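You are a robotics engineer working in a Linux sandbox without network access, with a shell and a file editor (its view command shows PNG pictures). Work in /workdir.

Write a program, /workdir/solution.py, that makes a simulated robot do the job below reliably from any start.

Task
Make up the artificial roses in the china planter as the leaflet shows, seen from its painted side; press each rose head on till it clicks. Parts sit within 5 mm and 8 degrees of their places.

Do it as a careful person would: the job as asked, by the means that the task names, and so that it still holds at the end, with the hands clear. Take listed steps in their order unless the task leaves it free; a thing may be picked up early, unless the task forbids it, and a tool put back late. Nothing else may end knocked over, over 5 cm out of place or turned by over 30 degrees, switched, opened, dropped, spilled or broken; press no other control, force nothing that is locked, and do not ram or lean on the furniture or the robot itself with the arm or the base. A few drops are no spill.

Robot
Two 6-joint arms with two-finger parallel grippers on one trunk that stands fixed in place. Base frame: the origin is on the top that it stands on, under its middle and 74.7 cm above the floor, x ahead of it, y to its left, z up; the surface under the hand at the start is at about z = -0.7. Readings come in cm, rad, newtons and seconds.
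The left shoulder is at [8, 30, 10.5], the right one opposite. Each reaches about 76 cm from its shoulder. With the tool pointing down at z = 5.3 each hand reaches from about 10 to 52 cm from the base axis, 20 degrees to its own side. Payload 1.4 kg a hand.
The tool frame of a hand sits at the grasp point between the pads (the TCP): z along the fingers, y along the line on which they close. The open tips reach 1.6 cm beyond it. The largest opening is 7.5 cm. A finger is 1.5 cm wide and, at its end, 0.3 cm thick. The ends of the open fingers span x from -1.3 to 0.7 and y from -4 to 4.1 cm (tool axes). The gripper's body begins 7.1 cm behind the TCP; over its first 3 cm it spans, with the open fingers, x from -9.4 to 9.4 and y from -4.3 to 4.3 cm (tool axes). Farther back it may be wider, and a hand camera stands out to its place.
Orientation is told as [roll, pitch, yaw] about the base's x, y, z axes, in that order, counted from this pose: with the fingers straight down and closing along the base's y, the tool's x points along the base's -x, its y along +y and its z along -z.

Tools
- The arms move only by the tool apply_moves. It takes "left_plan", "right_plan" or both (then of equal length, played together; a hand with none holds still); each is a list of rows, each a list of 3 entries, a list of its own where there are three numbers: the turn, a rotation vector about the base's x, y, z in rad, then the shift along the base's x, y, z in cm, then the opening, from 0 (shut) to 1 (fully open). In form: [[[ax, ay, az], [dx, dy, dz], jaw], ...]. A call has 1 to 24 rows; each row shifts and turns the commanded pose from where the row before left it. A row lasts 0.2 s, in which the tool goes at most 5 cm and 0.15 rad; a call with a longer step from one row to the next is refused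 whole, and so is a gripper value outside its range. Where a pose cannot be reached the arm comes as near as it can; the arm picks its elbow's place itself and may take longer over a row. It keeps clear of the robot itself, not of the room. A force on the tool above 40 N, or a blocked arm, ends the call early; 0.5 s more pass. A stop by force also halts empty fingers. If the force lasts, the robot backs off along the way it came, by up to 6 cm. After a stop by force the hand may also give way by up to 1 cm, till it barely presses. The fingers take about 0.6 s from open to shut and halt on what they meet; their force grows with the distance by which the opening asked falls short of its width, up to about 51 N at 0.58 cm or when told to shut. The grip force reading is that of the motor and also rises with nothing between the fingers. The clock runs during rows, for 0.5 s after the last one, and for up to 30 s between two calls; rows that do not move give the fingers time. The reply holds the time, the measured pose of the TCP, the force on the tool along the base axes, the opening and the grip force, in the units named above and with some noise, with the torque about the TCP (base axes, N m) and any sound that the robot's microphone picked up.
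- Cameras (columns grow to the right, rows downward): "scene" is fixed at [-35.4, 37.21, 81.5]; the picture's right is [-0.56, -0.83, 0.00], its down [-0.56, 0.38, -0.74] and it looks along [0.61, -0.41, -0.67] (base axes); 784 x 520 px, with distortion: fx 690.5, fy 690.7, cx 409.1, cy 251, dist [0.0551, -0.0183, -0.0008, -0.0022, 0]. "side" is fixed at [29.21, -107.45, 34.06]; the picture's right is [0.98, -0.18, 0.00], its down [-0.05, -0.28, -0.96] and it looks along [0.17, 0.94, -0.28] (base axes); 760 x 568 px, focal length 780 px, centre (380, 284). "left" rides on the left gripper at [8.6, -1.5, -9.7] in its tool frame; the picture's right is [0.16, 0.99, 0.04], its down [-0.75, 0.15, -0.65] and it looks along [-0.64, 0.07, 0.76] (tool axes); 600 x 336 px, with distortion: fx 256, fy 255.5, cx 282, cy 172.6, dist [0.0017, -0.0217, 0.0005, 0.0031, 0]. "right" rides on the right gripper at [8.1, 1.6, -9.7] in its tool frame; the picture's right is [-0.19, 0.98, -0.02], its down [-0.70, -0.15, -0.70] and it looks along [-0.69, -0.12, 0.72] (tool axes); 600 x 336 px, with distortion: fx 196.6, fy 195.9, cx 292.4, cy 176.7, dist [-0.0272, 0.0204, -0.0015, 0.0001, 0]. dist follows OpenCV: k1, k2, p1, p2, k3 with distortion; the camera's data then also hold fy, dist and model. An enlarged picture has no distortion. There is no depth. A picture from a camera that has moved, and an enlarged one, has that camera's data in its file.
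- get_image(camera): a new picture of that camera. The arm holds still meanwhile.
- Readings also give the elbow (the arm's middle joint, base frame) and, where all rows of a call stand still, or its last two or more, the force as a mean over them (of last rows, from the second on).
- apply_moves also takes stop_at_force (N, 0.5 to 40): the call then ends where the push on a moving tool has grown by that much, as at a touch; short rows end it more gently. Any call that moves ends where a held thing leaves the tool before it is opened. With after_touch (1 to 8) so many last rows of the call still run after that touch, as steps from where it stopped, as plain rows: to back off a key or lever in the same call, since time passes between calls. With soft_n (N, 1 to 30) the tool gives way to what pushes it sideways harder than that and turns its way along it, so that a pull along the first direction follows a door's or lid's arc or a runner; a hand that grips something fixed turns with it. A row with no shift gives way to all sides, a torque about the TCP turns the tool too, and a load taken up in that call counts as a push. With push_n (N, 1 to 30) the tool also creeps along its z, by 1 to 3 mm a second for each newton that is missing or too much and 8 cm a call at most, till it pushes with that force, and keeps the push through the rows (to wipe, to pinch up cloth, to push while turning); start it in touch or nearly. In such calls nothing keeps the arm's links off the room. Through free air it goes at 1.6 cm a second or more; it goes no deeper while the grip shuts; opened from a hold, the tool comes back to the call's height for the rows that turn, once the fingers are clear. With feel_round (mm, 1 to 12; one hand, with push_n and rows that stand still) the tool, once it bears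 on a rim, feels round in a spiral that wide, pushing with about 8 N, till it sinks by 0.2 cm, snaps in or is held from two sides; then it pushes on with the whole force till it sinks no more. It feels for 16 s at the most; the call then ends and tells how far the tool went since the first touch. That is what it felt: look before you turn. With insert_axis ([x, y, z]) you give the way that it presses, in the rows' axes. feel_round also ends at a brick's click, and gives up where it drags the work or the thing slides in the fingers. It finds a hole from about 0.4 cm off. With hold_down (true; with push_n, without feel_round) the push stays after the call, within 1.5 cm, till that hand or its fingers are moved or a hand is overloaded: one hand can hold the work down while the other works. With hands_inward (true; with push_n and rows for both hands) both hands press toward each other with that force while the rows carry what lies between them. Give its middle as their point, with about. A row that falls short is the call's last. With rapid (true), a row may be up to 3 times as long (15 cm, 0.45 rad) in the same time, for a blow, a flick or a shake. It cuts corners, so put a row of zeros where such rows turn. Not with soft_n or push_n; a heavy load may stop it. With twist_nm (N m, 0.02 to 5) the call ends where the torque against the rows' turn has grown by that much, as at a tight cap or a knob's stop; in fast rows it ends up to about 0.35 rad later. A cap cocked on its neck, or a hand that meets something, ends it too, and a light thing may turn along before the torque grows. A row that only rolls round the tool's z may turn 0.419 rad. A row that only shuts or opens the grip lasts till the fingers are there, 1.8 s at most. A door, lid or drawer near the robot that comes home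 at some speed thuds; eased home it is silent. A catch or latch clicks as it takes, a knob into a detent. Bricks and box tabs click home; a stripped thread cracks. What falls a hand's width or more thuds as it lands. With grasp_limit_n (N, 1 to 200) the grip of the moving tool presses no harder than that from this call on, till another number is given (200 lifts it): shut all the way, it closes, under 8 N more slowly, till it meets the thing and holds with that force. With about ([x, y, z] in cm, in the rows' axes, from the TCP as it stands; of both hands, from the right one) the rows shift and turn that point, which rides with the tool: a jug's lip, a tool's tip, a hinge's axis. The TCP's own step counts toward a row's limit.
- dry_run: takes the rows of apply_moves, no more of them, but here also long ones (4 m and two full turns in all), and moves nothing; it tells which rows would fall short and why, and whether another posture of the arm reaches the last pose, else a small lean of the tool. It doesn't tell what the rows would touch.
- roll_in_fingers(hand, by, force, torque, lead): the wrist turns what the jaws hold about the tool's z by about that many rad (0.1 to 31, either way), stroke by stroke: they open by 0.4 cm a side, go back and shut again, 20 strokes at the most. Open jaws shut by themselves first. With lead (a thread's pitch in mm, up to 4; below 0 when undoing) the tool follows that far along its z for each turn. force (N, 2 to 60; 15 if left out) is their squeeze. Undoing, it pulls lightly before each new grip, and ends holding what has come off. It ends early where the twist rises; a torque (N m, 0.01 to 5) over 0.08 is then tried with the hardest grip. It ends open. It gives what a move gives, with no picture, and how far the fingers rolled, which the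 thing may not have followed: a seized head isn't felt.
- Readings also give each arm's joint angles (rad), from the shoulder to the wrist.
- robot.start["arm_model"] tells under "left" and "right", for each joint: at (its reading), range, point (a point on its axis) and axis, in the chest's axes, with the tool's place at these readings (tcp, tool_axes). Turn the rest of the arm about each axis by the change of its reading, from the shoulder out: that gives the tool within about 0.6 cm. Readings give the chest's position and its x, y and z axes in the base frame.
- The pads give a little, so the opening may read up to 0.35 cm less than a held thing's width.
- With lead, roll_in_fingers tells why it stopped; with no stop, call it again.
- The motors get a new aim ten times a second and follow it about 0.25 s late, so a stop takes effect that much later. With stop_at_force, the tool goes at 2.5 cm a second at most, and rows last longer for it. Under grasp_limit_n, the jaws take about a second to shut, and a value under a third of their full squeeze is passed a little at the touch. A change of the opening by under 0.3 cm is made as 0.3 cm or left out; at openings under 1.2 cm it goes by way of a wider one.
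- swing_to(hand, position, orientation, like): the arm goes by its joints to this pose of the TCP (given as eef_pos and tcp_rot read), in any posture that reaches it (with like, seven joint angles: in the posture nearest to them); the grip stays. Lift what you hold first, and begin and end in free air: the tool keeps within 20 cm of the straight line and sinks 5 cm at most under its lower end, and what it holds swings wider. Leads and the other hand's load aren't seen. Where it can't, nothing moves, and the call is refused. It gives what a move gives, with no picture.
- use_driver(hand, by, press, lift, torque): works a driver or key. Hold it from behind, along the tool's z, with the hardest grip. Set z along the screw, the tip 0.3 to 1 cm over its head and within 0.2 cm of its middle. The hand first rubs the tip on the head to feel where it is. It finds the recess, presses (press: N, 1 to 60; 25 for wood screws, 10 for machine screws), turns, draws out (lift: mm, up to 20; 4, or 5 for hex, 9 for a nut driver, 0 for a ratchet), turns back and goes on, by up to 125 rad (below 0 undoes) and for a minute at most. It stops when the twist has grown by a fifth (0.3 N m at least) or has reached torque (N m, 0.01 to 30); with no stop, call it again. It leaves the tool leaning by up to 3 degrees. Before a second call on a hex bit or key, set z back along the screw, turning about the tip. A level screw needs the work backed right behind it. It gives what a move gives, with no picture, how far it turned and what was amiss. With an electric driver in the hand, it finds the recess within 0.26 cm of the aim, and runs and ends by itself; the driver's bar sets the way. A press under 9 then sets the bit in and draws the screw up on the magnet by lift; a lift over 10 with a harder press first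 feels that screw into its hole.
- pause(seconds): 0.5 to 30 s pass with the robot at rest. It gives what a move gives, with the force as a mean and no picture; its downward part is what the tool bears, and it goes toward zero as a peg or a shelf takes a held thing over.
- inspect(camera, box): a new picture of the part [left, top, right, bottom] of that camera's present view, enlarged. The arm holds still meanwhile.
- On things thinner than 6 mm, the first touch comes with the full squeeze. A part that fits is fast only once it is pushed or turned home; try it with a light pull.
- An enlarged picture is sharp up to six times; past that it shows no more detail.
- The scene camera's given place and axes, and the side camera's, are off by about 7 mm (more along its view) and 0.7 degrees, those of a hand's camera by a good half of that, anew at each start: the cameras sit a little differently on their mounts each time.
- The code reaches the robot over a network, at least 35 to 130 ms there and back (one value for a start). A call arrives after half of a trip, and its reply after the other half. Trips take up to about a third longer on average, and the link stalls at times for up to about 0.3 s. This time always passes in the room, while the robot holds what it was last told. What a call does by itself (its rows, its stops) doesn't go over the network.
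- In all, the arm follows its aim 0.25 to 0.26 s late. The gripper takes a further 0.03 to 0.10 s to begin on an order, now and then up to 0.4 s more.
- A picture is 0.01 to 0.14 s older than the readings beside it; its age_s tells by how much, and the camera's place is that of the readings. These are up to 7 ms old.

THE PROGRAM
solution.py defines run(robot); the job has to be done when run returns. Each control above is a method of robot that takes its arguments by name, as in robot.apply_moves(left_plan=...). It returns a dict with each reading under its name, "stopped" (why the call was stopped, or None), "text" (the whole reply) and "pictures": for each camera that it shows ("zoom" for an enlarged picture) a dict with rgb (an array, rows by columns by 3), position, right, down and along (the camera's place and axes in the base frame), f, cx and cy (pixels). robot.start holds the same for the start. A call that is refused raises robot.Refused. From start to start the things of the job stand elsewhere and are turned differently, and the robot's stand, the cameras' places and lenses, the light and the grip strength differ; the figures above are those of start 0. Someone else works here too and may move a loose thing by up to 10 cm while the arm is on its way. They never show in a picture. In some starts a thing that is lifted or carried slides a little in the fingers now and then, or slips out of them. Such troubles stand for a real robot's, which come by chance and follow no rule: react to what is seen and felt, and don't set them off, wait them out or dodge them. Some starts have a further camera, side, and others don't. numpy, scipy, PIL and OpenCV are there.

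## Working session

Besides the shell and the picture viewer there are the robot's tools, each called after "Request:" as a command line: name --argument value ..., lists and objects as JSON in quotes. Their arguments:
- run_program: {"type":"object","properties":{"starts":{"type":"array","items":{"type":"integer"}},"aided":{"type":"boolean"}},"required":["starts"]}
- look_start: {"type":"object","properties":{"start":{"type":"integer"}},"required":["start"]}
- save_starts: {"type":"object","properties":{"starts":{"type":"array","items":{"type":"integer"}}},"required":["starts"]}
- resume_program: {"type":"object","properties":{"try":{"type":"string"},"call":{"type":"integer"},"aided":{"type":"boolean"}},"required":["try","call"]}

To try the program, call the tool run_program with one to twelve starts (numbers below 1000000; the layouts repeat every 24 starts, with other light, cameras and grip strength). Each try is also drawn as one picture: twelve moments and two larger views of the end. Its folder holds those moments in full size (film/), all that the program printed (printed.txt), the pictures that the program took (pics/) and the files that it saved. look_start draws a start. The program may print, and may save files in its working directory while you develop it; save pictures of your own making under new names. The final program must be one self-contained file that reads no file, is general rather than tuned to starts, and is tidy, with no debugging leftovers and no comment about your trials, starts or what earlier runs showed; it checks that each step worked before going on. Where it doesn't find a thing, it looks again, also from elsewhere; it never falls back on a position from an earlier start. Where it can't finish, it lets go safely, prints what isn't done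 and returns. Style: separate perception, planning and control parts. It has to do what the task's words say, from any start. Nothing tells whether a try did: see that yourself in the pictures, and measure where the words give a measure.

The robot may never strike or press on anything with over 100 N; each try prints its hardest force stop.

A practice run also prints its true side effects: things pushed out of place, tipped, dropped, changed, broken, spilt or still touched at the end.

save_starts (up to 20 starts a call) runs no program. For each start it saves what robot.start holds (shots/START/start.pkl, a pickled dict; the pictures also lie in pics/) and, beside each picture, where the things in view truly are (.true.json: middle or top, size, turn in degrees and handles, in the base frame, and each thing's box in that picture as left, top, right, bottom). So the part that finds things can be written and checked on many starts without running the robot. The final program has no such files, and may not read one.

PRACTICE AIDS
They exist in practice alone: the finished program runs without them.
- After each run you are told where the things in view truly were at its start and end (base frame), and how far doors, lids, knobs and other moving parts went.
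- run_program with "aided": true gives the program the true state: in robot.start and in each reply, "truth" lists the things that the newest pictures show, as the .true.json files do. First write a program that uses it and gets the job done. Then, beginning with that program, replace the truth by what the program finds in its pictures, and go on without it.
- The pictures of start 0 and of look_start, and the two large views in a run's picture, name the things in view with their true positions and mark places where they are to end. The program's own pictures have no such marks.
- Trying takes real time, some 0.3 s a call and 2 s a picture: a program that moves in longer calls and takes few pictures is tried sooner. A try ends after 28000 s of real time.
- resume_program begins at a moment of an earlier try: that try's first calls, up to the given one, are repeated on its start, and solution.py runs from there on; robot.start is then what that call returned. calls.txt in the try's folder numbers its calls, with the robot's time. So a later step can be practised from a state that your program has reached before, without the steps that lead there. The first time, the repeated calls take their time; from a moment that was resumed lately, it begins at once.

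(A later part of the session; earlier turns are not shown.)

```bash
cd /workdir && cat src/20_view.py src/30_colour.py src/32_fit.py src/34_survey.py
```

```text
# =============================================================================================
# Perception
# =============================================================================================

class View:
    """An undistorted picture, its camera's pose, and the robot's parts that may stand in its way."""

    def __init__(self, picture, camera, hand=None, balls=None, wedges=()):
        self.rgb = np.ascontiguousarray(picture["rgb"])
        self.f, self.centre = picture["f"], np.array([picture["cx"], picture["cy"]]) - 0.5
        self.size = np.array(self.rgb.shape[1::-1])
        self.camera, self.hand, self.balls, self.wedges = camera, hand, balls, wedges

    @property
    def eye(self):
        return self.camera[:3, 3]

    @property
    def matrix(self):
        return np.array([[self.f, 0, self.centre[0]], [0, self.f, self.centre[1]], [0, 0, 1]])

    def project(self, points):
        local = (points - self.eye) @ self.camera[:3, :3]
        return np.clip(self.f * local[..., :2] / np.maximum(local[..., 2:], 1e-6) + self.centre, -9999, 9999)

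    def rays(self, pixels):
        return unit(np.c_[(pixels - self.centre) / self.f, np.ones(len(pixels))]) @ self.camera[:3, :3].T

    def frames(self, pixels, border=0):
        return ((pixels >= border) & (pixels <= self.size - 1 - border)).all(-1)

    def shows(self, points, border=0, wedges=()):
        shown = self.frames(self.project(points), border)
        rays = points[shown] - self.eye
        shown[shown] = first_hit(self.eye, unit(rays), self.balls, [*self.wedges, *wedges]) > length(rays) - 0.12
        return shown

    def pixels_per_cm(self, point):
        return self.f / max((point - self.eye) @ self.camera[:3, 2], 1.0)

    def free_range(self, balls, wedges):
        """For each pixel, the distance at which a ball or a wedge blocks the view."""
        columns, rows = np.arange(1.5, self.size[0] + 1.5, 4), np.arange(1.5, self.size[1] + 1.5, 4)
        reach = first_hit(self.eye, self.rays(grid(rows, columns)[:, ::-1]), balls, wedges)
        coarse = np.minimum(reach, 999).reshape(len(rows), len(columns)).astype(np.float32)
        return cv2.resize(coarse, None, fx=4, fy=4, interpolation=cv2.INTER_NEAREST)[:self.size[1], :self.size[0]]

    def cut(self, points, margin, detail):
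        """The part of the picture round some points, with at most detail pixels a cm; None if it is outside."""
        scale, pixels = self.pixels_per_cm(points.mean(0)), self.project(points)
        low = np.clip(pixels.min(0) - margin * scale, 0, self.size).astype(int)
        high = np.clip(pixels.max(0) + margin * scale, 0, self.size).astype(int)
        factor = min(1.0, detail / scale)
        if ((high - low) * factor).min() < 8:
            return None
        rgb = cv2.resize(self.rgb[low[1]:high[1], low[0]:high[0]], None, fx=factor, fy=factor,
                         interpolation=cv2.INTER_AREA)
        cx, cy = (self.centre + 0.5 - low) * factor
        return View(dict(rgb=rgb, f=self.f * factor, cx=cx, cy=cy), self.camera, self.hand, self.balls, self.wedges)


def sample(image, pixels):
    """Values of an image between its pixels, for a 2-D array of places."""
    return cv2.remap(image, pixels.astype(np.float32), None, cv2.INTER_LINEAR, borderMode=cv2.BORDER_REPLICATE)


def blur(image, sigma):
    return cv2.GaussianBlur(image.astype(np.float32), (0, 0), sigma)


def peak_offset(before, peak, after):
    return np.clip(0.5 * (before - after) / np.minimum(before - 2 * peak + after, -1e-9), -1, 1)


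# ---- Colours ----

def ramp(value, low, high):
    return np.clip((value - low) / (high - low), 0, 1)


def tones(rgb, white):
    """Log ratios of red and of blue to green, and log brightness, all against the white of paper."""
    level = np.log(rgb.astype(np.float32) / np.float32(white) + 0.02)
    return np.stack([level[..., 0] - level[..., 1], level[..., 2] - level[..., 1], level.max(-1)], -1)


def paper_white(flat):
    return np.median(flat.reshape(-1, 3), axis=0)


PRINTED_TONES = np.array([[0.78, 0.1], [0.44, 0.15], [0.25, -0.6], [-0.44, 0.17], [0.03, -0.06]])


def read_colours(flat, white):
    """The roses' colours from left to right in a flattened picture of the leaflet, or None."""
    tone, readings = blur(tones(flat, white), 0.3 * SHEET_DETAIL), []
    for dx, dy, stretch in grid(np.linspace(-1, 1, 11), np.linspace(-0.8, 0.8, 9), [-0.05, 0, 0.05]):
        places = (SHEET_ROSES + stretch * (SHEET_ROSES - SHEET_ROSES[2]))[:, :2] + [dx, dy]
        costs = cdist(sample(tone, places[None] * SHEET_DETAIL)[0, :, :2], PRINTED_TONES)
        pairs = linear_sum_assignment(costs ** 2)
        readings.append((costs[pairs].mean(), [ROSE_COLOURS[k] for k in pairs[1]]))
    misfit, colours = min(readings)
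    note("colours", misfit, colours)
    return colours if misfit < 0.3 else None


class Palette:
    """Tells the kit's colours from those of this table in this light."""

    BINS = np.array([60, 80, 28])

    def __init__(self, whites, views):
        self.whites, seen = whites, []
        cells = grid(np.arange(8, 58, 0.7), np.arange(-62, 42, 0.7), [0.5])
        for view in views:
            pixels = view.project(cells[view.shows(cells)])
            if len(pixels):
                seen.append(tones(sample(view.rgb, pixels[None])[0], whites[view.hand]))
        seen = np.vstack(seen)
        self.table = np.median(seen[seen[:, 0] > 0.1, :2], axis=0)
        share = np.bincount(self.bins(seen), minlength=self.BINS.prod()).reshape(self.BINS) / len(seen)
        self.rare = np.float32(1 / (1 + (ndimage.gaussian_filter(share, 0.6) / 1.5e-4) ** 2)).ravel()

    def bins(self, tone):
        index = np.clip((tone + [1.0, 3.0, 3.5]) / [0.05, 0.05, 0.15], 0, self.BINS - 1).astype(int)
        return index @ [self.BINS[1] * self.BINS[2], self.BINS[2], 1]

    def mask(self, view, colour):
        """How surely each pixel has the colour, from 0 to 1. Red and pink count as one."""
        tone = tones(blur(view.rgb, 0.7), self.whites[view.hand])
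        red, blue, light = np.moveaxis(tone, -1, 0)
        if colour == "green":
            return ramp(-red, 0.02, 0.13) * ramp(-blue, 0.03, 0.17)
        if colour == "blue":
            return ramp(-red, 0.15, 0.35) * ramp(blue, -0.1, 0.1)
        if colour == "paint":
            return ramp(blue - red, 0.2, 0.5)
        if colour == "redness":
            return ramp(red, 0.0, 3.0)
        if colour == "yellow":
            hue = ramp(-blue, 0.5, 0.75) * ramp(red, 0.0, 0.12) * ramp(-blue - 1.2 * red, 0.0, 0.2)
            return hue * self.rare[self.bins(tone)]
        if colour in ("red", "pink"):
            return ramp(red, 0.25, 0.42) * ramp(blue + red, 0.1, 0.35) * self.rare[self.bins(tone)]
        if colour == "table":
            return ramp(-length(tone[..., :2] - self.table), -0.3, -0.15)
        warmth = np.float32(tone[..., :2] @ self.table / (self.table @ self.table))
        pale = ramp(-np.hypot(red - 0.04, blue + 0.05), -0.27, -0.17) * ramp(-warmth, -0.68, -0.45)
        return pale * (ramp(light, -2.1, -1.6) if colour == "white" else ramp(light, -1.3, -0.8))


# ---- Fitting the parts' shapes to pictures ----

def doubt(shift, height=None, tilt=0.0, turn=0.0, scale=0.0):
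    """How far a part may be from where it is believed to be: turns about x, y, z, shifts, and scale."""
    return np.array([tilt, tilt, turn, shift, shift, shift if height is None else height, scale]) + 1e-4


def displace(part, change, pivot):
    part.pose = turned(part.pose, rot_exp(change[:3]), pivot)
    part.pose = shifted(part.pose, change[3:6] + change[6] * (part.foot - pivot))
    part.scale *= 1 + change[6]


def near_sight(wedges, eye, part, margin):
    """Those wedges that may stand between the eye and a part."""
    line = np.linspace(part.middle, eye, 30)
    reach = length(part.extent() - part.middle).max() + margin + 1.5
    return [planes for planes in wedges if (line @ planes[:, :3].T - planes[:, 3]).max(1).min() < reach]


class Patch:
    """The piece of one view that shows one part, with its edges and colours worked out."""

    def __init__(self, view, part, palette, wedges):
        self.view, self.part, self.wedges = view, part, wedges
        self.detail = view.pixels_per_cm(part.middle)
        level = blur(np.log(view.rgb.astype(np.float32) + 14), 1.1)
        self.slope = [cv2.Sobel(level, cv2.CV_32F, *order, scale=0.125) for order in ((1, 0), (0, 1))]
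        xx, yy, xy = ((self.slope[i] * self.slope[j]).sum(2) for i, j in ((0, 0), (1, 1), (0, 1)))
        strongest = cv2.dilate(xx + yy, np.ones((5, 5), np.uint8)) + 0.022 ** 2
        masks = [palette.mask(view, colour) for colour in part.shape.clouds]
        self.maps = np.dstack([(xx - yy) / strongest, 2 * xy / strongest, masks[0], masks[-1]])

    def edges(self):
        """The part's edge points that this view should show, their normals in the picture, and their spacing."""
        part, view = self.part, self.view
        points, tangents = part.shape.edges(part.local(view.eye))
        points, ahead = part.at(points), part.at(points + 0.01 * tangents)
        shown = view.shows(points, 3, self.wedges + part.wedges())
        along = unit(view.project(ahead[shown]) - view.project(points[shown]))
        return points[shown], along[:, ::-1] * [1, -1], length(tangents[shown])

    def outline(self, corners, width):
        """Pairs of points just inside and just outside the outline of one of the part's pieces."""
        view, corners = self.view, self.part.at(corners)
        loop = corners[cv2.convexHull(np.float32(view.project(corners)), returnPoints=False)[:, 0]]
        loop = np.vstack([loop, loop[0]])
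        steps = np.diff(loop, axis=0)
        along = np.r_[0, np.cumsum(length(steps))]
        marks = np.linspace(0, along[-1], 2 + int(along[-1] / max(1.5 * self.part.shape.spacing, 0.06 * min(along[-1], 15))))[:-1]
        side = np.clip(np.searchsorted(along, marks, "right") - 1, 0, len(steps) - 1)
        points = loop[side] + unit(steps)[side] * (marks - along[side])[:, None]
        out = width * unit(np.cross(steps[side], points - view.eye))
        free = np.isinf(first_hit(view.eye, unit(points + out - view.eye), None, self.part.wedges()))
        free &= view.shows(points, 0, self.wedges) & view.shows(points + out, 0, self.wedges)
        return (points - 0.6 * out)[free], (points + 0.6 * out)[free]

    def clouds(self):
        clouds = [self.part.at(cloud) for cloud in self.part.shape.clouds.values()]
        return [cloud[self.view.shows(cloud, 0, self.wedges + self.part.wedges())] for cloud in clouds]

    def probes(self, width):
        """Points and their weights on the maps; a part that is where it is thought to be scores high."""
        points, normals, _ = self.edges()
        twice, gain = 2 * bearing(normals), math.hypot(1, width * self.detail) / (len(points) + 12)
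        probes = [np.c_[points, gain * np.cos(twice), gain * np.sin(twice), np.zeros((len(points), 2))]]
        colours, regions = list(self.part.shape.clouds), [(cloud, k, 0.3) for k, cloud in enumerate(self.clouds())]
        for colour, corners in self.part.shape.pieces:
            inside, outside = self.outline(corners, width + 0.12)
            regions += [(inside, colours.index(colour), 1.0), (outside, colours.index(colour), -1.0)]
        total = 10 + sum(len(points) * max(weight, 0) for points, _, weight in regions)
        for points, channel, weight in regions:
            probes.append(np.c_[points, np.tile(np.eye(4)[2 + channel] * 2 * weight / total, (len(points), 1))])
        probes = np.float32(np.vstack(probes))
        return probes[:, :3], probes[:, 3:]

    def cover(self):
        """How much of the part should show here, and how much of that has its colour."""
        cloud = self.clouds()[-1]
        if not len(cloud):
            return 0.0, 0.0
        cloud = cloud + 0.2 * (self.part.middle - cloud) * (self.part.kind == "rose")
        count = len(list(self.part.shape.clouds.values())[-1]) / 2
        return len(cloud) / count, sample(self.maps[..., 3], self.view.project(cloud)[None]).sum() / count

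    def edge_strength(self, pixels, normals, offsets):
        """How sharply the colour changes across the model's edges, at some offsets from them."""
        places = pixels[:, None] + offsets[:, None] * normals[:, None]
        dx, dy = (sample(slope, places) for slope in self.slope)
        nx, ny = normals.T[:, :, None, None]
        return np.maximum(length(dx * nx + dy * ny) - 1.5 * length(dy * nx - dx * ny), 0)

    def match(self, shift, window):
        """Finds the part's edges in the picture, all moved alike by up to window cm from shift pixels.

        Gives the model's points, their normals, where each was found, how well, and its likely error.
        """
        points, normals, spacing = self.edges()
        if len(points) < 5:
            return np.zeros((0, 3)), np.zeros((0, 2)), np.zeros((0, 2)), np.zeros(0), np.zeros(0)
        pixels = self.view.project(points) + shift
        slack, window = np.maximum((0.03 + 0.08 * spacing) * self.detail, 1.2), window * self.detail
        half = int(1.5 * window + 3 * slack.max()) + 2
        offsets = np.arange(-half, half + 1)
        strength = self.edge_strength(pixels, normals, offsets)
        peaks = (strength >= ndimage.maximum_filter1d(strength, 3)) * strength ** 2 / (strength ** 2 + 0.018 ** 2)
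        smooth = ndimage.gaussian_filter1d(peaks, 0.7 * slack.min())
        moves = grid(*[np.linspace(-window, window, 2 * int(window) + 3)] * 2)
        rows = np.arange(len(points))
        votes = smooth[rows, np.rint(moves @ normals.T).astype(int) + half].sum(1)
        expected = normals @ moves[np.argmax(votes * np.exp(-0.25 * (length(moves) / window) ** 2))]
        worth = peaks * np.exp(-0.5 * ((offsets - expected[:, None]) / (1.5 * slack[:, None])) ** 2)
        best = (worth * strength ** 0.3)[:, 1:-1].argmax(1) + 1
        found = offsets[best] + peak_offset(*(strength[rows, best + step] for step in (-1, 0, 1)))
        noise = 0.02 + 0.06 * spacing + 0.4 / self.detail
        return points, normals, pixels + found[:, None] * normals, worth[rows, best], noise


def patches(part, views, palette, wedges, margin, detail):
    cuts = [view.cut(part.extent(), margin + 2.2, detail) for view in views]
    return [cut and Patch(cut, part, palette, near_sight(wedges, cut.eye, part, margin)) for cut in cuts]


def search_pose(part, seen, spread, pivot=None):
    """Moves a part, within spread, to where the patches bear it out best. Gives the score."""
    pivot = part.middle if pivot is None else pivot
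    size = length(part.extent() - pivot).max()
    reach = max(spread[3:6].max(), 0.7 * size * spread[:3].max())
    total, root, score = np.zeros(7), np.diag(spread), 0.0
    for stage, width in enumerate([w for w in (0.7, 0.35, 0.2) if w < 0.6 * reach] + [0.12, 0.1]):
        tests = [(patch.view, blur(patch.maps, width * patch.detail), *patch.probes(width)) for patch in seen]
        mean = np.zeros(7)
        for count in (300 if stage else 1200, 250, 200):
            tries = mean + RANDOM.normal(size=(count, 7)) @ root.T
            turns = rot_exp(tries[:, :3]) * (1 + tries[:, 6, None, None])
            scores = -0.012 * (((total + tries) / spread) ** 2).sum(1)
            for view, maps, points, weights in tests:
                if len(points):
                    moved = apply(pose(turns, pivot + tries[:, 3:6]), points - pivot)
                    scores += sample(maps, view.project(moved)).reshape(count, -1) @ weights.ravel() / len(tests)
            best = tries[np.argsort(-scores)[:20]]
            mean, score = np.average(best, 0, np.linspace(1, 0, 20) ** 2), scores.max()
            root = np.linalg.cholesky(1.3 * np.cov(best.T) + np.diag(0.04 * spread) ** 2)
        displace(part, mean, pivot)
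        total, pivot = total + mean, pivot + mean[3:6]
    return score


def search_drift(seen, drift):
    """The shift across the line of sight, of about drift cm at most, that best lays parts on one view's patches."""
    moves = grid(*[np.linspace(-2.5 * drift, 2.5 * drift, 3 + 2 * int(30 * drift))] * 2)
    scores = -0.03 * (length(moves) / drift) ** 2
    for patch in filter(None, seen):
        points, weights = patch.probes(0.1)
        if len(points):
            pixels = patch.view.project(points + (moves @ patch.view.camera[:3, :2].T)[:, None])
            scores += sample(blur(patch.maps, 0.08 * patch.detail), pixels).reshape(len(moves), -1) @ weights.ravel()
    return moves[scores.argmax()]


def fit_edges(parts, seen, spreads, drifts=0.15, pivot=None):
    """Fits parts to their edges. seen holds each part's patches; each view may be off as a whole by its drift.

    Gives the share of each part's edges found in each view, and the covariance of all parts' changes.
    """
    count = len(seen[0])
    drifts = np.full(count, drifts)
    pivots = [part.middle if pivot is None else pivot for part in parts]
    prior = np.r_[np.concatenate(spreads), np.repeat(drifts, 2)] ** -2.0
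    first = 7 * len(parts)
    total = np.concatenate([np.zeros(first), *map(search_drift, zip(*seen), drifts)])
    for window in (0.3, 0.15, 0.07, 0.03):
        rows, misses, weights, noise, owners = [], [], [], [], []
        for (i, j), patch in np.ndenumerate(np.array(seen, object)):
            if patch is None:
                continue
            view, drift = patch.view, slice(first + 2 * j, first + 2 * j + 2)
            detail = view.pixels_per_cm(pivots[0])
            points, normals, found, worth, errors = patch.match(total[drift] * detail, window)
            local = apply(inverse(view.camera), points)
            pull = np.c_[normals, -(normals * local[:, :2]).sum(1) / local[:, 2]] * view.f / local[:, 2:]
            pull, lever = pull @ view.camera[:3, :3].T / detail, points - pivots[i]
            rows.append(np.zeros((len(points), len(prior))))
            rows[-1][:, 7 * i:7 * i + 7] = np.c_[np.cross(lever, pull), pull, (lever * pull).sum(1)]
            rows[-1][:, drift] = normals
            misses.append((((found - view.project(points)) / detail - total[drift]) * normals).sum(1))
            weights.append(worth)
            noise.extend(errors)
            owners += [i * count + j] * len(points)
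        if not owners:
            return np.zeros((len(parts), count)), np.diag(1 / prior)
        rows, misses, weights, noise = np.vstack(rows), np.concatenate(misses), np.concatenate(weights), np.array(noise)
        step = np.zeros(len(prior))
        for tolerance in (8, 3, 1.5, 1, 1):
            trust = weights / (1 + ((misses - rows @ step) / (tolerance * noise)) ** 2) / (1.5 * noise) ** 2
            normal = rows.T * trust @ rows + np.diag(prior)
            step = np.linalg.solve(normal, rows.T * trust @ misses - prior * total)
        for i, part in enumerate(parts):
            displace(part, step[7 * i:7 * i + 7], pivots[i])
            pivots[i] = pivots[i] + step[7 * i + 3:7 * i + 6]
        total += step
    note_drift(seen, total[first:].reshape(-1, 2), pivots[0])
    agree = (weights > 0.25) & (np.abs(misses - rows @ step) < 1.5 * noise)
    found, sought = (np.bincount(owners, values, len(parts) * count) for values in (agree, None))
    return (found / (sought + 3)).reshape(len(parts), count), np.linalg.inv(normal)


def place_part(part, views, palette, wedges, spread, guesses=None):
    """Fits a part to views, from the best of some guesses at its pose. Gives the share of it that is borne out."""
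    coarse, fine = (8, 16) if part.kind in ("planter", "block") else (12, 35)
    seen = [patch for patch in patches(part, views, palette, wedges, 2 * spread[3], coarse) if patch]
    results, scale = [], part.scale
    for k, guess in enumerate([part.pose] if guesses is None else guesses):
        part.pose, part.scale = guess, scale
        score = search_pose(part, seen, np.maximum(spread, doubt(0, 0, 0.2, 0.2)) if k else spread)
        results.append((score - 0.05 * (k > 0), part.pose, part.scale))
    _, part.pose, part.scale = max(results, key=lambda result: result[0])
    seen = patches(part, views, palette, wedges, 0.3, fine)
    support = [1.0]
    if seen and part.kind != "rose":
        support = fit_edges([part], [seen], [np.minimum(spread, doubt(0.3, 0.3, 0.06, 0.06, 0.02))])[0][0]
    note("  place", part.name, np.array([r[0] for r in results]), support, colour_share(seen), part.foot, part.axis)
    return min(colour_share(seen), max(support) - 0.08)


def colour_share(seen):
    """How much of a part has its colour, in the worst of the patches that should show it."""
    covers = [patch.cover() for patch in seen if patch]
    most = max([shown for shown, _ in covers], default=0.0)
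    return min([found / shown for shown, found in covers if shown > max(0.4 * most, 0.05)], default=0.0)


def resting_poses(part, floor):
    """The part's pose, and then the other ways in which it might lie there."""
    poses = [part.pose]
    if part.kind == "stem":
        return [part.pose, part.pose, turned(part.pose, rot_z(math.pi), part.middle)]
    for rest in REST_POSES[part.kind]:
        R = rot_z(bearing(part.pose[:3, 0])) @ rest
        if angle_between(R[:, 2], part.axis) > 0.3:
            foot = part.middle - R[:, 2] * part.scale * part.shape.bulk[0]
            poses.append(pose(R, np.r_[foot[:2], floor - part.scale * (part.shape.corners @ R[2]).min()]))
    return poses


# ---- Finding the parts on the table ----

MAP_STEP = 0.3


def within(region, points, margin=0.0):
    """Whether points lie, seen from above, inside the hull of a region's points."""
    sides = ConvexHull(region[:, :2]).equations
    return (points[..., :2] @ sides[:, :2].T + sides[:, 2]).max(-1) < -margin


def footprint_template(pieces):
    """Weights that add up a map over the footprint of some convex pieces, less a ring round them."""
    half = int((max(length(corners[:, :2]).max() for corners in pieces) + 3) / MAP_STEP)
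    inside = np.zeros((2 * half + 1,) * 2, np.uint8)
    for corners in pieces:
        cv2.fillConvexPoly(inside, cv2.convexHull(np.int32(np.rint(corners[:, 1::-1] / MAP_STEP + half))), 1)
    away = ndimage.distance_transform_edt(1 - inside) * MAP_STEP
    around = (away > 0.7) & (away < 2.2)
    return np.float32(inside / inside.sum() - around / around.sum())


class Survey:
    """Views of the table from several sides, and where they agree on a colour."""

    def __init__(self, views, palette, region):
        self.views, self.palette, self.masks, self.wedges = views, palette, {}, []
        self.ranges = [view.free_range(view.balls, view.wedges) for view in views]
        axes = [np.arange(values.min() - 6, values.max() + 6, MAP_STEP) for values in region.T[:2]]
        self.cells, self.region = grid(*axes, [0]).reshape(len(axes[0]), -1, 3), region

    def keep_to_table(self, floor):
        """Narrows the region to the table that the robot stands on."""
        wood = ndimage.binary_opening(self.evidence("table", self.cells + floor * UP) > 0.3, iterations=3)
        labels = ndimage.label(wood)[0]
        self.region = self.cells[labels == np.bincount(labels[wood], minlength=1).argmax()][::7]

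    def hide(self, parts):
        """Leaves known parts, and what lies behind them, out of account."""
        wedges = [solid_wedge(part.solid(), max(part.solid()[2] + 0.1, 0.5)) for part in parts]
        self.ranges = [np.minimum(free, view.free_range(None, wedges)) for free, view in zip(self.ranges, self.views)]
        self.wedges += wedges

    def votes(self, colour, points, slack=1):
        """For a 2-D array of points: how many views see the colour within slack pixels, and how many could."""
        if colour not in self.masks:
            self.masks[colour] = [np.float32(self.palette.mask(view, colour)) for view in self.views]
        votes, voters = np.zeros((2,) + points.shape[:2], np.float32)
        for view, free, mask in zip(self.views, self.ranges, self.masks[colour]):
            pixels = view.project(points)
            shown = view.frames(pixels, 1) & (sample(free, pixels) > length(points - view.eye))
            votes, voters = votes + shown * sample(cv2.dilate(mask, np.ones((slack, slack))), pixels), voters + shown
        return votes, voters

    def evidence(self, colour, points, slack=1):
        votes, voters = self.votes(colour, points, slack)
        return np.maximum(votes - 0.6, 0) / np.maximum(voters - 0.4, 1.2)

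    def places(self, evidence, pieces, turns, floor, count):
        """The poses on the table at which a footprint fits a map best, with their scores."""
        turns = [rot_z(yaw) for yaw in np.linspace(0, math.pi, turns, endpoint=False)]
        scores = np.array([cv2.filter2D(evidence, -1, footprint_template([corners @ R.T for corners in pieces]))
                           for R in turns])
        best, found = np.where(within(self.region, self.cells), scores.max(0), -1), []
        for _ in range(count):
            i, j = np.unravel_index(best.argmax(), best.shape)
            found.append((best[i, j], pose(turns[scores[:, i, j].argmax()], self.cells[i, j] + floor * UP)))
            best[length(self.cells - self.cells[i, j]) < 3.5] = -1
        return found

    def best_views(self, part):
        worth = [view.shows(part.extent(), 0, self.wedges).mean() ** 2 * view.pixels_per_cm(part.middle)
                 for view in self.views]
        return [self.views[k] for k in np.argsort(worth)[:-7:-1] if worth[k] > 0]

    def find(self, name, floor, scale, spread, rest=np.eye(3)):
        """The likeliest part of that name on the table, and how well the views bear it out."""
        shape = SHAPES[name]
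        pieces = [corners @ rest.T for _, corners in shape.pieces]
        low, high = np.sort(shape.corners @ rest[2])[[0, -1]]
        thin = name in STEM_HEIGHT
        evidence = self.evidence(shape.pieces[-1][0], self.cells + UP * (floor + 0.75 * (high - low)), 5 if thin else 1)
        places = self.places(evidence ** 2, pieces, 1 if "rose" in name else 45, floor - low, 3)
        found = []
        for worth, place in places:
            part = Part(name, place @ pose(rest), scale)
            if worth > 0.6 * places[0][0] or not found:
                seen = [patch for patch in patches(part, self.best_views(part), self.palette, self.wedges, 2, 9) if patch]
                found.append((worth + 0.5 * search_pose(part, seen, spread), part))
        note(name, [round(float(w), 2) for w, _ in places], [round(float(w), 2) for w, _ in found])
        return max(found, key=lambda item: item[0])

    def find_stems(self, floor, scale):
        """The rack's pose, the five stems in it, and how well the views bear them out."""
        evidence = np.prod([self.evidence("green", self.cells + UP * (floor + z), 5) for z in (5.5, 8.5)], axis=0)
        worth, rack = self.places(evidence, [ring(0.45, 0, 8, scale * x) for x in RACK_HOLES], 72, floor, 1)[0]
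        stems, costs = [], []
        for x in RACK_HOLES:
            stem = Part("short stem", rack @ pose(position=(scale * x, 0, RACK_FLOOR)), scale)
            seen = patches(stem, self.best_views(stem), self.palette, [solid_wedge(rack_solid(rack, scale))], 1, 12)
            search_pose(stem, [patch for patch in seen if patch], doubt(0.3, 0.01, 0.04))
            heights = np.array([STEM_HEIGHT[name] for name in STEM_ROW])[:, None] + np.linspace(-3, 3, 12)
            green = self.evidence("green", stem.at(heights.reshape(-1, 1) * UP).reshape(5, -1, 3), 9)
            stems.append(stem), costs.append(green[:, 7:].mean(1) - green[:, :5].mean(1))
        names = [STEM_ROW[k] for k in linear_sum_assignment(costs)[1]]
        note("stems", worth, np.array(costs)[:, :3].round(1).tolist())
        return rack, [Part(name, stem.pose, scale) for name, stem in zip(names, stems)], worth

    def find_kit(self, floor):
        """Every part of the kit and the rack's pose, with the names of those that were not seen clearly."""
        self.keep_to_table(floor)
        found = [self.find(name, floor, 1.0, doubt(1.0, 0.6, 0.0, 0.05, 0.04)) for name in KIT[:2]]
        for _, part in found:
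            fit_edges([part], [patches(part, self.best_views(part), self.palette, [], 0.5, 16)],
                      [doubt(0.4, 0.4, 0.0, 0.02, 0.02)])
        floor, scale = np.mean([(part.foot[2], part.scale) for _, part in found], axis=0)
        self.hide([part for _, part in found])
        rack, stems, worth = self.find_stems(floor, scale)
        found += [(2.5 * worth, stem) for stem in stems]
        self.hide(stems)
        redness = []
        for name in KIT[7:]:
            found.append(self.find(name, floor, scale, doubt(0.6, 0.5, 0.02, 0.06)))
            part = found[-1][1]
            if name in ("red rose", "pink rose"):
                votes, voters = self.votes("redness", part.at(ring(0.7, 2.4, 24))[None])
                redness.append((votes.sum() / (voters.sum() + 1e-6), part))
            self.hide([part])
        note("redness", [value for value, _ in redness])
        (first, red), (second, pink) = redness
        if first < second:
            red.pose, pink.pose = pink.pose, red.pose
        return [part for _, part in found], rack, [part.name for worth, part in found if worth < 0.6]


def rack_round(stems, floor):
    """The pose of the rack in which the stems stand."""
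    feet = np.array([stem.at(UP * RACK[2] / 2) for stem in stems])
    return pose(rot_z(bearing(np.linalg.svd(feet - feet.mean(0))[2][0])), np.r_[feet.mean(0)[:2], floor])


def rack_solid(rack, scale):
    return shifted(rack, UP * scale * RACK[2] / 2), scale * RACK / 2, 0.0
```

```bash
cd /workdir && cat src/70_inspect.py src/60_arm.py dev/hook.py
```

```text
class Inspector:
    """Finds the parts with the hands' cameras, and keeps their poses up to date."""

    SURE = 0.5          # share of a part that has to show its colour for a fit to count
    DOUBTS = {"planter": doubt(0.8, 0.6, 0.0, 0.06, 0.02), "block": doubt(0.8, 0.6, 0.02, 0.06, 0.02),
              "stem": doubt(0.5, 0.6, 0.04, 0.05), "leaf": doubt(0.7, 0.6, 0.06, 0.1), "rose": doubt(0.7, 0.6, 0.06, 0.1)}
    HELD_DOUBTS = {"block": doubt(0.4, 0.4, 0.04, 0.02), "stem": doubt(0.25, 0.35, 0.06),
                   "leaf": doubt(0.3, 0.3, 0.1, 0.08), "rose": doubt(0.35, 0.35, 0.1)}
    BASE_DOUBTS = {"planter": doubt(0.4, 0.3, 0.0, 0.015), "block": doubt(0.3, 0.3, 0.004, 0.012),
                   "stem": doubt(0.45, 0.3, 0.02)}
    JOINT_ELEVATIONS = {"block": (0.25, 0.8), "stem": (0.4, 0.85), "leaf": (0.0, 0.5), "rose": (-0.05, 0.35)}

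    def __init__(self, station, leaflet):
        self.station = station
        views = station.overview(station.table, 14)
        self.palette = Palette({hand: np.median(whites, axis=0) for hand, whites in leaflet.whites.items()}, views)
        for more in (8, 8, 0):
            survey = Survey(views, self.palette, station.table)
            parts, rack, unsure = survey.find_kit(leaflet.floor)
            if not (unsure and more):
                break
            views += station.overview(station.table, more)
        station.parts, station.floor = parts, parts[0].foot[2]
        station.table = station.table[within(survey.region, station.table, -3.0)]
        station.fixtures.update(rack=rack_solid(rack, parts[0].scale), wall=wall_solid(leaflet.sheet, parts))

    def take_stock(self):
        """Looks closely at every part; the planter and the block give the kit's size and the table's height."""
        station = self.station
        planter, block, *small = station.parts
        self.locate(planter), self.locate(block)
        station.floor, scale = np.mean([(part.foot[2], part.scale) for part in (planter, block)], axis=0)
        for part in station.parts:
            part.scale = scale
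        if self.painted_side(planter) > 0:
            planter.pose = planter.pose @ pose(rot_z(math.pi))
        missing = [part for part in small if not self.examine(part)]
        stems = [part for part in small if part.kind == "stem" and part not in missing]
        if len(stems) == len(STEM_ROW):
            station.fixtures["rack"] = rack_solid(rack_round(stems, station.floor), scale)
        for part in missing:
            self.locate(part)

    def painted_side(self, planter):
        """The sign of the planter's y on its painted side."""
        station, eyes = self.station, []
        near = -np.sign(planter.pose[:3, 1] @ planter.foot)
        for side in (near, -near) * 3:
            face = planter.at(grid(np.linspace(-5, 5, 60), [side * (PLANTER[1] / 2 + 0.05)], np.linspace(1.6, 4.0, 12)))
            view = station.look_at(face[::53], 1.5, (0.15, 0.95), [planter.at(ALONG * 99), *eyes[-1:]])
            if view:
                shown, middle = view.shows(face, 2, station.wedges()), face.mean(0)
                detail = view.pixels_per_cm(middle) * side * unit(view.eye - middle) @ planter.pose[:3, 1]
                if shown.mean() > 0.4 and detail > 6:
                    paint = sample(np.float32(self.palette.mask(view, "paint")), view.project(face[shown])[None]).mean()
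                    note("paint", side, near, paint, detail)
                    if not 0.01 < paint < 0.04:
                        return side if paint > 0.02 else -side
                eyes.append(view.eye)
        raise Trouble("the planter's painted side could not be told")

    def fit(self, part, views, spread, guesses=None):
        """Fits a part to views. If they do not bear it out, it is left as it was."""
        before = part.pose, part.scale
        if place_part(part, views, self.palette, self.station.wedges([part]), spread, guesses) > self.SURE:
            return True
        part.pose, part.scale = before
        return False

    def examine(self, part):
        """Looks at a part from two sides; tells whether it is about where it was believed to be."""
        station, views = self.station, []
        lying = part.middle[2] < station.floor + 3.6
        for elevation in ((0.6, 1.25), (0.15, 0.7)) if lying else ((0.1, 0.8), (0.1, 0.6)):
            sight = [view.eye for view in views], [part]
            view = (station.look_at(part.extent(), 3.0, elevation, *sight)
                    or station.look_at(part.extent(), 3.0, (-0.4, 1.5), *sight))
            views += [view] if view else []
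        return self.fit(part, views, self.DOUBTS[part.kind], resting_poses(part, station.floor) if lying else None)

    def search(self, part, radius):
        """Looks over the table within a radius of a lost part, and puts it where it most likely is."""
        station = self.station
        cells = station.table[length((station.table - part.middle)[:, :2]) < radius]
        if len(cells) < 8:
            return
        survey = Survey(station.overview(cells, min(5 + len(cells) // 25, 14)), self.palette, cells)
        survey.hide([other for other in station.parts if other is not part])
        spread = self.DOUBTS[part.kind]
        found = [survey.find(part.name, station.floor, part.scale, spread, rest) for rest in REST_POSES[part.kind][:3]]
        part.pose = max(found, key=lambda item: item[0])[1].pose

    def locate(self, part):
        """Makes sure of a part's pose, and searches for it if it has gone."""
        for radius in (0, 18, 200, 200):
            if radius:
                self.search(part, radius)
            if self.examine(part):
                return
        raise Trouble(f"the {part.name} was not found")

    def track(self, planter, mounted):
        """Makes sure of the planter's pose; if it has moved, the parts mounted in it go with it."""
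        before, corners = planter.pose, planter.extent()
        self.locate(planter)
        if planter.pose[:3, 0] @ before[:3, 0] < 0:
            planter.pose = planter.pose @ pose(rot_z(math.pi))
        if length(planter.extent() - corners).max() < 0.8:
            planter.pose = before
        for part in mounted:
            part.pose = planter.pose @ inverse(before) @ part.pose

    def confirm(self, arm, part):
        """Checks that a part still lies before the hand, and corrects its place across the fingers."""
        station, before, middle = self.station, part.pose, part.middle
        view = station.view(arm, part.extent(), 2.5)
        if view.shows(np.vstack([part.extent(), middle]), 0, station.wedges([part])).mean() < 0.3:
            return
        spread = doubt(0.6, 0.2, 0.01, 0.05)
        if not self.fit(part, [view], spread) or length(part.middle - middle) > 1.0:
            raise Trouble(f"the {part.name} is not where it was")
        closing = arm.pose[:3, 1]
        note("  confirm", (part.middle - middle) @ arm.pose[:3, :3])
        part.pose = shifted(before, closing * (closing @ (part.middle - middle)))

    def watch(self, arm, step):
        """Finds a held part and its base in the same pictures, with the other hand brought up to look on."""
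        station, part, base = self.station, step.part, step.base
        points, before = self.joint_points(step), (part.pose, base.pose)
        views = [station.view(arm, points, 1.5)]
        eyes = [view.eye for view in views if view.shows(points).mean() > 0.4]
        for widen in (1, 1, 2, 3):
            view = station.look_at(points, 1.5, self.JOINT_ELEVATIONS[part.kind], eyes, [part, base])
            view = view or station.look_at(points, 1.5, (-0.1, 1.1), eyes, [part, base])
            if view:
                views.append(view), eyes.append(view.eye)
            if len(eyes) > 1:
                part.pose, base.pose = before
                eyes = self.fit_joint(arm, step, views, widen)
                if self.crossing(eyes, step.mouth) > 0.35:
                    return arm.hold(part)
        part.pose, base.pose = before
        raise Trouble(f"the {part.name} could not be seen over the {base.name}")

    def measure(self, arm, step):
        """Looks again at a held part and its base. Tells whether both were seen."""
        station, points, before = self.station, self.joint_points(step), (step.part.pose, step.base.pose)
        views = [station.view(each, points, 1.0) for each in station.arms]
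        eyes = self.fit_joint(arm, step, views, 0)
        if self.crossing(eyes, step.mouth) < 0.35 and step.sunk < 0:
            view = station.look_at(points, 1.0, self.JOINT_ELEVATIONS[step.part.kind], eyes, [step.part, step.base])
            if view:
                step.part.pose, step.base.pose = before
                eyes = self.fit_joint(arm, step, views + [view], 0)
        if not eyes:
            step.part.pose, step.base.pose = before
        arm.hold(step.part)
        return bool(eyes)

    @staticmethod
    def joint_points(step):
        if step.part.kind == "block":
            return np.vstack([step.part.extent(), step.base.extent()])
        low = 0.1 if step.part.kind == "stem" else -1.5 - max(step.sunk, 0)
        return np.vstack([step.mouth + ring(0.7, z, 4)[1:] for z in np.linspace(low, max(1 - step.sunk, low + 2), 3)])

    @staticmethod
    def crossing(eyes, point):
        """The sine of the widest angle, seen from above, at which two eyes' lines of sight cross at a point."""
        bearings = np.array([bearing(eye - point) for eye in eyes])
        return np.abs(np.sin(bearings[:, None] - bearings)).max(initial=0.0)

    def fit_joint(self, arm, step, views, widen):
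        """Fits a held part and its base, after a search if widen > 0. Gives the eyes of the views that show both."""
        part, base, wedges = step.part, step.base, self.station.wedges
        spreads = [self.HELD_DOUBTS[part.kind], self.BASE_DOUBTS[base.kind]]
        if widen:
            for thing, spread, pivot in zip((part, base), spreads, (arm.pose[:3, 3], step.mouth)):
                seen = patches(thing, views, self.palette, wedges([thing]), widen, 8 if part.kind == "block" else 14)
                search_pose(thing, [patch for patch in seen if patch], widen * spread, pivot)
        spreads = [np.minimum(spread, doubt(0.2, 0.2, 0.05, 0.05)) for spread in spreads]
        seen = [patches(thing, views, self.palette, wedges([thing]), 0.3, 16 if part.kind == "block" else 35)
                for thing in (part, base)]
        drifts = [0.04 if view.hand == arm.hand else 0.35 for view in views]
        support, cov = fit_edges([part, base], seen, spreads, drifts, step.mouth)
        note("  joint", widen, support.ravel(), [round(float(colour_share(s)), 2) for s in seen], "rel", part.foot - step.mouth, "tilt", part.axis[:2], base.axis[:2], "twist", step.twist,
             "sd", np.sqrt(np.diag(cov)[3:6] + np.diag(cov)[10:13] - 2 * np.diag(cov[3:6, 10:13])), "slip", apply(inverse(arm.pose), part.foot) - arm.grip[:3, 3], "cross", self.crossing([v.eye for v in views], step.mouth))
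        return [view.eye for view, share in zip(views, support.min(0)) if share > 0.3]

    def check(self, step):
        """Finds a part that was let go at its seat, first from where the hands are."""
        part = step.part
        views = [self.station.view(arm, part.extent(), 1.5) for arm in self.station.arms]
        if not (self.fit(part, views, self.DOUBTS[part.kind] * [1, 1, 1, 0.5, 0.5, 0.5, 0.01]) and step.seated):
            self.locate(part)
        note("check", part.name, "offset", step.offset, "high", step.depth - step.sunk, "twist", step.twist, step.seated)


# =============================================================================================
# Control
# =============================================================================================

FRICTION_BAND = np.array([5.0, 11.0, 12.0, 12.5, 10.0, 5.5]) / 1000   # a joint trails its aim by this
JOINT_STIFFNESS = np.array([80.0, 80.0, 80.0, 10.0, 10.0, 10.0])      # N m per rad
AIM_TRIES = grid(*[np.linspace(-1, 1, 9)] * 3)
AIM_SCATTER = grid(*[(-0.05, 0.05)] * 3)


class Link:
    """Makes the calls to the robot, and hands the readings in each reply to both arms."""

    def __init__(self, robot):
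        self.robot, self.arms, self.sounds = robot, [], ""

    def call(self, name, **arguments):
        try:
            reply = getattr(self.robot, name)(**arguments)
        except self.robot.Refused as refusal:
            raise Trouble(f"{name} was refused: {refusal}") from refusal
        for arm in self.arms:
            if arm.hand + "_eef_pos" in reply:
                arm.take_reading(reply)
        self.sounds += str(reply.get("heard") or "")
        return reply


class Arm:
    """Moves one arm in calibrated coordinates, allowing for its friction, play and sag."""

    def __init__(self, link, hand):
        self.link, self.hand, self.motors = link, hand, MOTORS[hand]
        self.band, self.play = np.array([-FRICTION_BAND, FRICTION_BAND]), np.zeros(6)
        self.jaw, self.read, self.held, self.grip = 1.0, None, None, None
        self.reserved = []          # postures that the other arm has to leave free
        self.take_reading(link.robot.start)
        self.aim = self.motors.forward(self.read)
        self.lens = link.robot.start["pictures"][hand]
        axes = rot_exp(rot_log(np.c_[self.lens["right"], self.lens["down"], self.lens["along"]]))
        self.given_mount = inverse(self.aim) @ pose(axes, self.lens["position"])
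        self.adopt(Calibration(hand, self.given_mount))

    def adopt(self, calibration):
        self.chain, self.mount = calibration.chain, calibration.mount
        self.bias, self.backlash = calibration.bias, calibration.backlash

    def take_reading(self, reply):
        rotation = Rotation.from_euler("xyz", reply[self.hand + "_tcp_rot"]).as_matrix() @ TOOL_DOWN
        q = self.motors.solve(pose(rotation, reply[self.hand + "_eef_pos"]))[0]
        a, side = reply[self.hand + "_joint angles"], SIDE[self.hand]
        coarse = np.array([-side * a[0], a[1], a[3], a[4], -side * (a[5] - math.pi / 2), -side * a[6]])
        q = q if np.abs(q - coarse).max() < 0.05 else coarse
        if self.read is not None:
            self.play = np.clip(self.play + (q - self.read) / np.maximum(self.backlash, 1e-5), -1, 1)
        self.read = q
        self.width = float(reply[self.hand + "_gripper_width"])
        self.force = np.array(reply[self.hand + "_wrist_force"], float)
        if self.held:
            self.held.pose = self.pose @ self.grip

    def hold(self, part):
        """From now on the part, as it is placed, rides with the hand. A leaf gives in the grip."""
        self.held, self.grip = part, inverse(self.pose) @ part.pose
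        if part.kind == "leaf":
            squash = np.clip(1 - (self.width + 0.07) / (2 * HUB_RADIUS * part.scale), 0, 0.35)
            part.form = np.eye(3) - squash * np.outer(self.grip[1, :3], self.grip[1, :3])

    def release(self):
        if self.held:
            self.held.form = np.eye(3)
        self.held = None

    def grips(self, part):
        """Whether the fingers stand about as far apart as the part is thick."""
        handling = HANDLING[part.kind]
        return handling.least < self.width < handling.width * part.scale + 0.7

    @property
    def joints(self):
        return self.read + self.bias(self.read) + sag(self.read) - self.backlash * self.play

    @property
    def pose(self):
        return self.chain.forward(self.joints)

    @property
    def parked(self):
        return np.array([1.0 * SIDE[self.hand], -0.55, 1.45, 1.35, 0, 0])

    def balls(self, q=None):
        return np.column_stack(arm_balls(self.chain.links(self.joints if q is None else q), self.width, self.mount))

    def motor_angles(self, q):
        return q - self.bias(q) - sag(q)

    def lead(self):
        """How far each joint's aim lies ahead of its reading."""
        return self.motors.solve(self.aim)[0] - self.read

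    def send(self, aims, **options):
        """Plays a list of aims for the tool, one row each."""
        for first in range(0, len(aims), 24):
            rows, aim = [], self.aim
            for T in aims[first:first + 24]:
                turn = np.round(rot_log(T[:3, :3] @ aim[:3, :3].T), 3)
                shift = np.round(T[:3, 3] - aim[:3, 3], 2)
                aim = pose(rot_exp(turn) @ aim[:3, :3], aim[:3, 3] + shift)
                rows.append([turn.tolist(), shift.tolist(), self.jaw])
            reply = self.link.call("apply_moves", **{self.hand + "_plan": rows}, **options)
            stopped = reply["stopped"] or "".join(key for key in reply if "out of reach" in key)
            self.aim = self.motors.forward(self.read) if stopped else aim
            for arm in self.link.arms:
                arm.check_hold(stopped)
            if stopped:
                raise Trouble(f"the {self.hand} arm stopped short: {stopped}")

    def check_hold(self, stopped):
        part = self.held
        if part and ("left the tool" in stopped or not self.grips(part)):
            self.release()
            raise Dropped(f"the {part.name} slipped out of the fingers")

    def rows_along(self, corners, speed):
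        """Aims for a run through motor angles that eases in and out."""
        fine = np.vstack([np.linspace(a, b, 3 + int(np.abs(b - a).max() / 0.05))[:-1]
                          for a, b in zip(corners, corners[1:])] + [corners[-1]])
        change = np.diff(self.motors.forward(fine), axis=0)
        effort = np.max([length(change[:, :3, 3]) / 4.4, np.abs(np.diff(fine, axis=0)).max(1) / 0.2,
                         np.linalg.norm(change[:, :3, :3], axis=(1, 2)) / math.sqrt(2) / 0.135], axis=0)
        along = np.r_[0, np.cumsum(effort + 1e-6)] / speed
        pace = np.r_[0.5, np.ones(math.ceil(along[-1]) - 1), 0.5]
        marks = np.cumsum(pace) / pace.sum() * along[-1]
        rows = np.array([np.interp(marks, along, fine[:, j]) for j in range(6)]).T
        return list(self.motors.forward(np.clip(rows, JOINT_LOW + 0.012, JOINT_HIGH - 0.012)))

    def follow(self, path, speed=1.0, smooth=False):
        """Runs through joint-space waypoints, resting at each unless they lie on a smooth line."""
        corners = [self.motors.solve(self.aim)[0]] + [self.motor_angles(q) for q in path]
        aims = []
        for run in [corners] if smooth else zip(corners, corners[1:]):
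            aims += self.rows_along(run, speed)
            aims.append(aims[-1])
        self.band += 0.3 * (np.array([-FRICTION_BAND, FRICTION_BAND]) - self.band)
        self.send(aims + aims[-1:])

    def glide(self, target, speed=0.3):
        """Moves the tool to a pose on a straight line, each joint's aim leading by its friction."""
        start = self.pose
        shares = np.linspace(0, 1, 5)[:, None]
        turn = rot_log(target[:3, :3] @ start[:3, :3].T)
        line = pose(rot_exp(shares * turn) @ start[:3, :3], start[:3, 3] + shares * (target[:3, 3] - start[:3, 3]))
        q, room = self.chain.solve(line)
        if room[1:].min() < -0.05:
            raise Trouble(f"a straight move of the {self.hand} arm is out of reach")
        steps = np.diff(q, axis=0)
        self.follow(np.vstack([q[0] + 0.1 * steps[0], q[1:]])
                    + 0.8 * FRICTION_BAND * np.tanh(np.vstack([steps[0], steps]) / 0.002), speed, smooth=True)

    def slide(self, shift, pace=1.0):
        """Shifts the aim along a straight line, pace cm a row."""
        count = max(1, math.ceil(length(shift) / pace))
        self.send([shifted(self.aim, shift * (k + 1) / count) for k in range(count)])

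    def nudge(self, shift, point=(0, 0, 0), weights=(1, 1, 0.5), pace=0.6):
        """Shifts a point of the tool, picking the aim that gets it there through the joints' friction."""
        links = self.motors.links(self.read)
        response = jacobian(links, apply(links[-1], point))[:3]
        to_joints = np.linalg.inv(jacobian(links, links[-1][:3, 3]))[:, :3]
        lead, before, best = self.lead(), self.read, np.array(shift, float)
        for reach in (1.2, 0.35, 0.1, 0.03):
            tries = best + reach * AIM_TRIES
            leads = lead + (tries[:, None] + AIM_SCATTER) @ to_joints.T
            steps = leads - np.clip(leads, *self.band)
            slack = np.clip(steps, -self.backlash * (1 + self.play), self.backlash * (1 - self.play))
            misses = ((steps - slack) @ response.T - shift) * weights
            cost = (misses ** 2).sum(2).mean(1) + 1e-5 * (((leads - steps) / FRICTION_BAND) ** 2).sum(2).mean(1)
            best = tries[np.argmin(cost)]
        self.slide(best, pace)
        lead, step = self.lead(), self.read - before
        for row, sign in enumerate((-1, 1)):
            at_edge = (sign * step > 0.002 + 2 * self.backlash) | (sign * lead > sign * self.band[row])
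            limits = np.sort([sign * 0.1 * FRICTION_BAND, sign * 2.2 * FRICTION_BAND], axis=0)
            self.band[row] = np.clip(self.band[row] + 0.5 * at_edge * (lead - self.band[row]), *limits)

    def settle(self, target, point=(0, 0, 0), across=0.05, height=0.12, tries=6):
        """Brings a point of the tool to a place, within the given errors if it can."""
        for attempt in range(tries):
            miss = target - apply(self.pose, point)
            if length(miss[:2]) < across * (1 + 0.1 * attempt) and abs(miss[2]) < height:
                return True
            if attempt and length(self.force) > 9:
                break
            self.nudge(miss, point, (1, 1, min(1.0, 1.3 * across / height)))
        return False

    def presser(self, point):
        """Gives a function that pushes a point of the tool straight down with a force, keeping it in line."""
        start, correction = self.motors.forward(self.read), np.zeros(6)

        def push(force, **options):
            tool = shifted(start, UP * (self.motors.forward(self.read) - start)[2, 3])
            q = self.motors.solve(tool)[0]
            correction[:] = np.clip(correction + 0.6 * (q - self.read), -0.08, 0.08)
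            torque = jacobian(self.motors.links(q), apply(tool, point))[2] * force / 100
            aims = self.rows_along([self.motors.solve(self.aim)[0], q + correction - torque / JOINT_STIFFNESS], 0.4)
            self.send(aims + aims[-1:], **options)
        return push

    def set_opening(self, width, force=None, rows=3):
        self.jaw = float(np.clip(width / FULL_OPENING, 0, 1))
        self.send([self.aim] * rows, **({"grasp_limit_n": float(force)} if force else {}))

    def photograph(self, points=None, margin=0.0):
        """An undistorted picture from the hand's camera, enlarged round the points if some are given."""
        lens = View(self.lens, self.pose @ self.mount)
        low, high = np.zeros(2), lens.size
        if points is not None:
            pixels = np.clip(lens.project(points), 0, lens.size)
            span = (np.ptp(pixels, axis=0) + 2 * margin * lens.pixels_per_cm(points.mean(0))) / lens.size
            span = np.clip(span.max(), 1 / 6, 1) * lens.size
            low = np.clip((pixels.min(0) + pixels.max(0) - span) / 2, 0, lens.size - span)
            high = low + span
        return self.link.call("inspect", camera=self.hand, box=[round(v) for v in (*low, *high)])["pictures"]["zoom"]


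import pickle, time, io, traceback
np.set_printoptions(precision=2, suppress=True, linewidth=220)
_T0 = time.time(); TRUTH = []; _PICS = {}
def note(*a):
    print(f"[{time.time()-_T0:.0f}|{time.process_time():.0f}|{Spy.calls}]", *[round(float(v), 2) if isinstance(v, (float, np.floating)) else v for v in a], file=open("notes.txt", "a"))
DRIFT = {}
def note_drift(seen, drifts, pivot):
    for row in seen:
        for p, d in zip(row, drifts):
            if p: DRIFT[p.view.camera.tobytes()] = d
class Spy:
    calls = 0
    def __init__(s, r): s.r = r; s.start = r.start; s.Refused = r.Refused; s.eat("start", {}, r.start)
    def eat(s, name, k, reply):
        with open("calls.pkl", "ab") as f: pickle.dump((Spy.calls, name, k, {a: b for a, b in reply.items() if a not in ("pictures", "text")}), f)
        reply.pop("truth", None)
        for p in (reply.get("pictures") or {}).values():
            if name == "inspect": p["rgb"] = np.ascontiguousarray(p["rgb"]); _PICS[id(p["rgb"])] = Spy.calls, p["rgb"]
        if reply.get("stopped") or reply.get("heard"): note("  !!", name, reply.get("stopped"), reply.get("heard"))
    def __getattr__(s, name):
        def call(**k):
            Spy.calls += 1; reply = getattr(s.r, name)(**k); s.eat(name, k, reply); return reply
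        return call
class _P(pickle.Pickler):
    def persistent_id(s, o):
        if isinstance(o, Spy): return ("robot", 0)
        if isinstance(o, type) and globals().get(o.__name__) is o: return ("class", o.__name__)
        if isinstance(o, Shape): return ("shape", next(n for n, x in SHAPES.items() if x is o))
        if isinstance(o, np.ndarray) and o.ndim == 3 and o.dtype == np.uint8: return ("pic", (_PICS[id(o)][0] if id(o) in _PICS else -1, o.shape))
@functools.cache
def _files(folder):
    import glob
    files = sorted(glob.glob(folder + "/pics/*_zoom.png"), key=lambda f: int(f.split("/")[-1].split("_")[0]))
    calls = [r[0] for r in _records(folder + "/calls.pkl") if r[1] == "inspect"]
    return dict(zip(calls[::-1], files[::-1]))
def _load(data, folder, robot=None):
    class U(pickle.Unpickler):
        def persistent_load(s, p):
            if p[0] == "pic":
                im = cv2.imread(_files(folder)[p[1][0]]) if p[1][0] >= 0 else None
                return np.zeros(p[1][1], np.uint8) if im is None else np.ascontiguousarray(im[..., ::-1])
            return robot if p[0] == "robot" else globals()[p[1]] if p[0] == "class" else SHAPES[p[1]]
    import zlib
    return U(io.BytesIO(zlib.decompress(data))).load()
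def _records(path):
    with open(path, "rb") as f:
        while True:
            try: yield pickle.load(f)
            except (EOFError, pickle.UnpicklingError): return
def _snap(cls, name):
    plain = getattr(cls, name)
    def wrapped(*a, **k):
        import zlib
        b = io.BytesIO(); _P(b).dump(a)
        with open("snaps.pkl", "ab") as f: pickle.dump((Spy.calls, name, zlib.compress(b.getvalue(), 1)), f)
        return plain(*a, **k)
    setattr(cls, name, wrapped)
def true_part(t):
    n = t["name"].replace("china ", "").replace("stem block", "block").replace("flower ", "").replace(" pair", "").replace(" head", "")
    if n not in SHAPES: return None
    sh = SHAPES[n]; ext = np.ptp(sh.corners, axis=0)
    sc = t["size"][2] / (2 * sh.bulk[0]) if "stem" in n else max(t["size"][:2]) / {"planter": 26.5, "block": 25.1, "leaf": 11.1}.get(n, 4.7)
    R = rot_z(np.radians(t["yaw"] + 90 * (n == "leaf")))
    p = Part(n, pose(R, np.array(t["centre"]) - UP * t["size"][2] / 2), sc); p.t = t; return p
RESUME = None
_run = run
def run(robot):
    for c, n in ((Inspector, "fit"), (Inspector, "fit_joint"), (Job, "take_step"), (Job, "fetch"), (Survey, "find_kit"), (Survey, "find"), (Fitter, "carry"), (Job, "finish")): _snap(c, n)
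    robot = Spy(robot)
    try:
        if RESUME:
            folder = "/workdir/runs/" + RESUME[0]
            job = _load([r for r in _records(folder + "/snaps.pkl") if r[0] == RESUME[1] and r[1] in ("take_step", "finish")][0][2], folder, robot)[0]
            job.steps = job.steps[:RESUME[2]]
            try: job.assemble()
            except Trouble as t: print("gave up", t)
            job.finish()
        else: _run(robot)
    except Exception:
        note(traceback.format_exc()); print(traceback.format_exc()[-700:])
    note("END")
```

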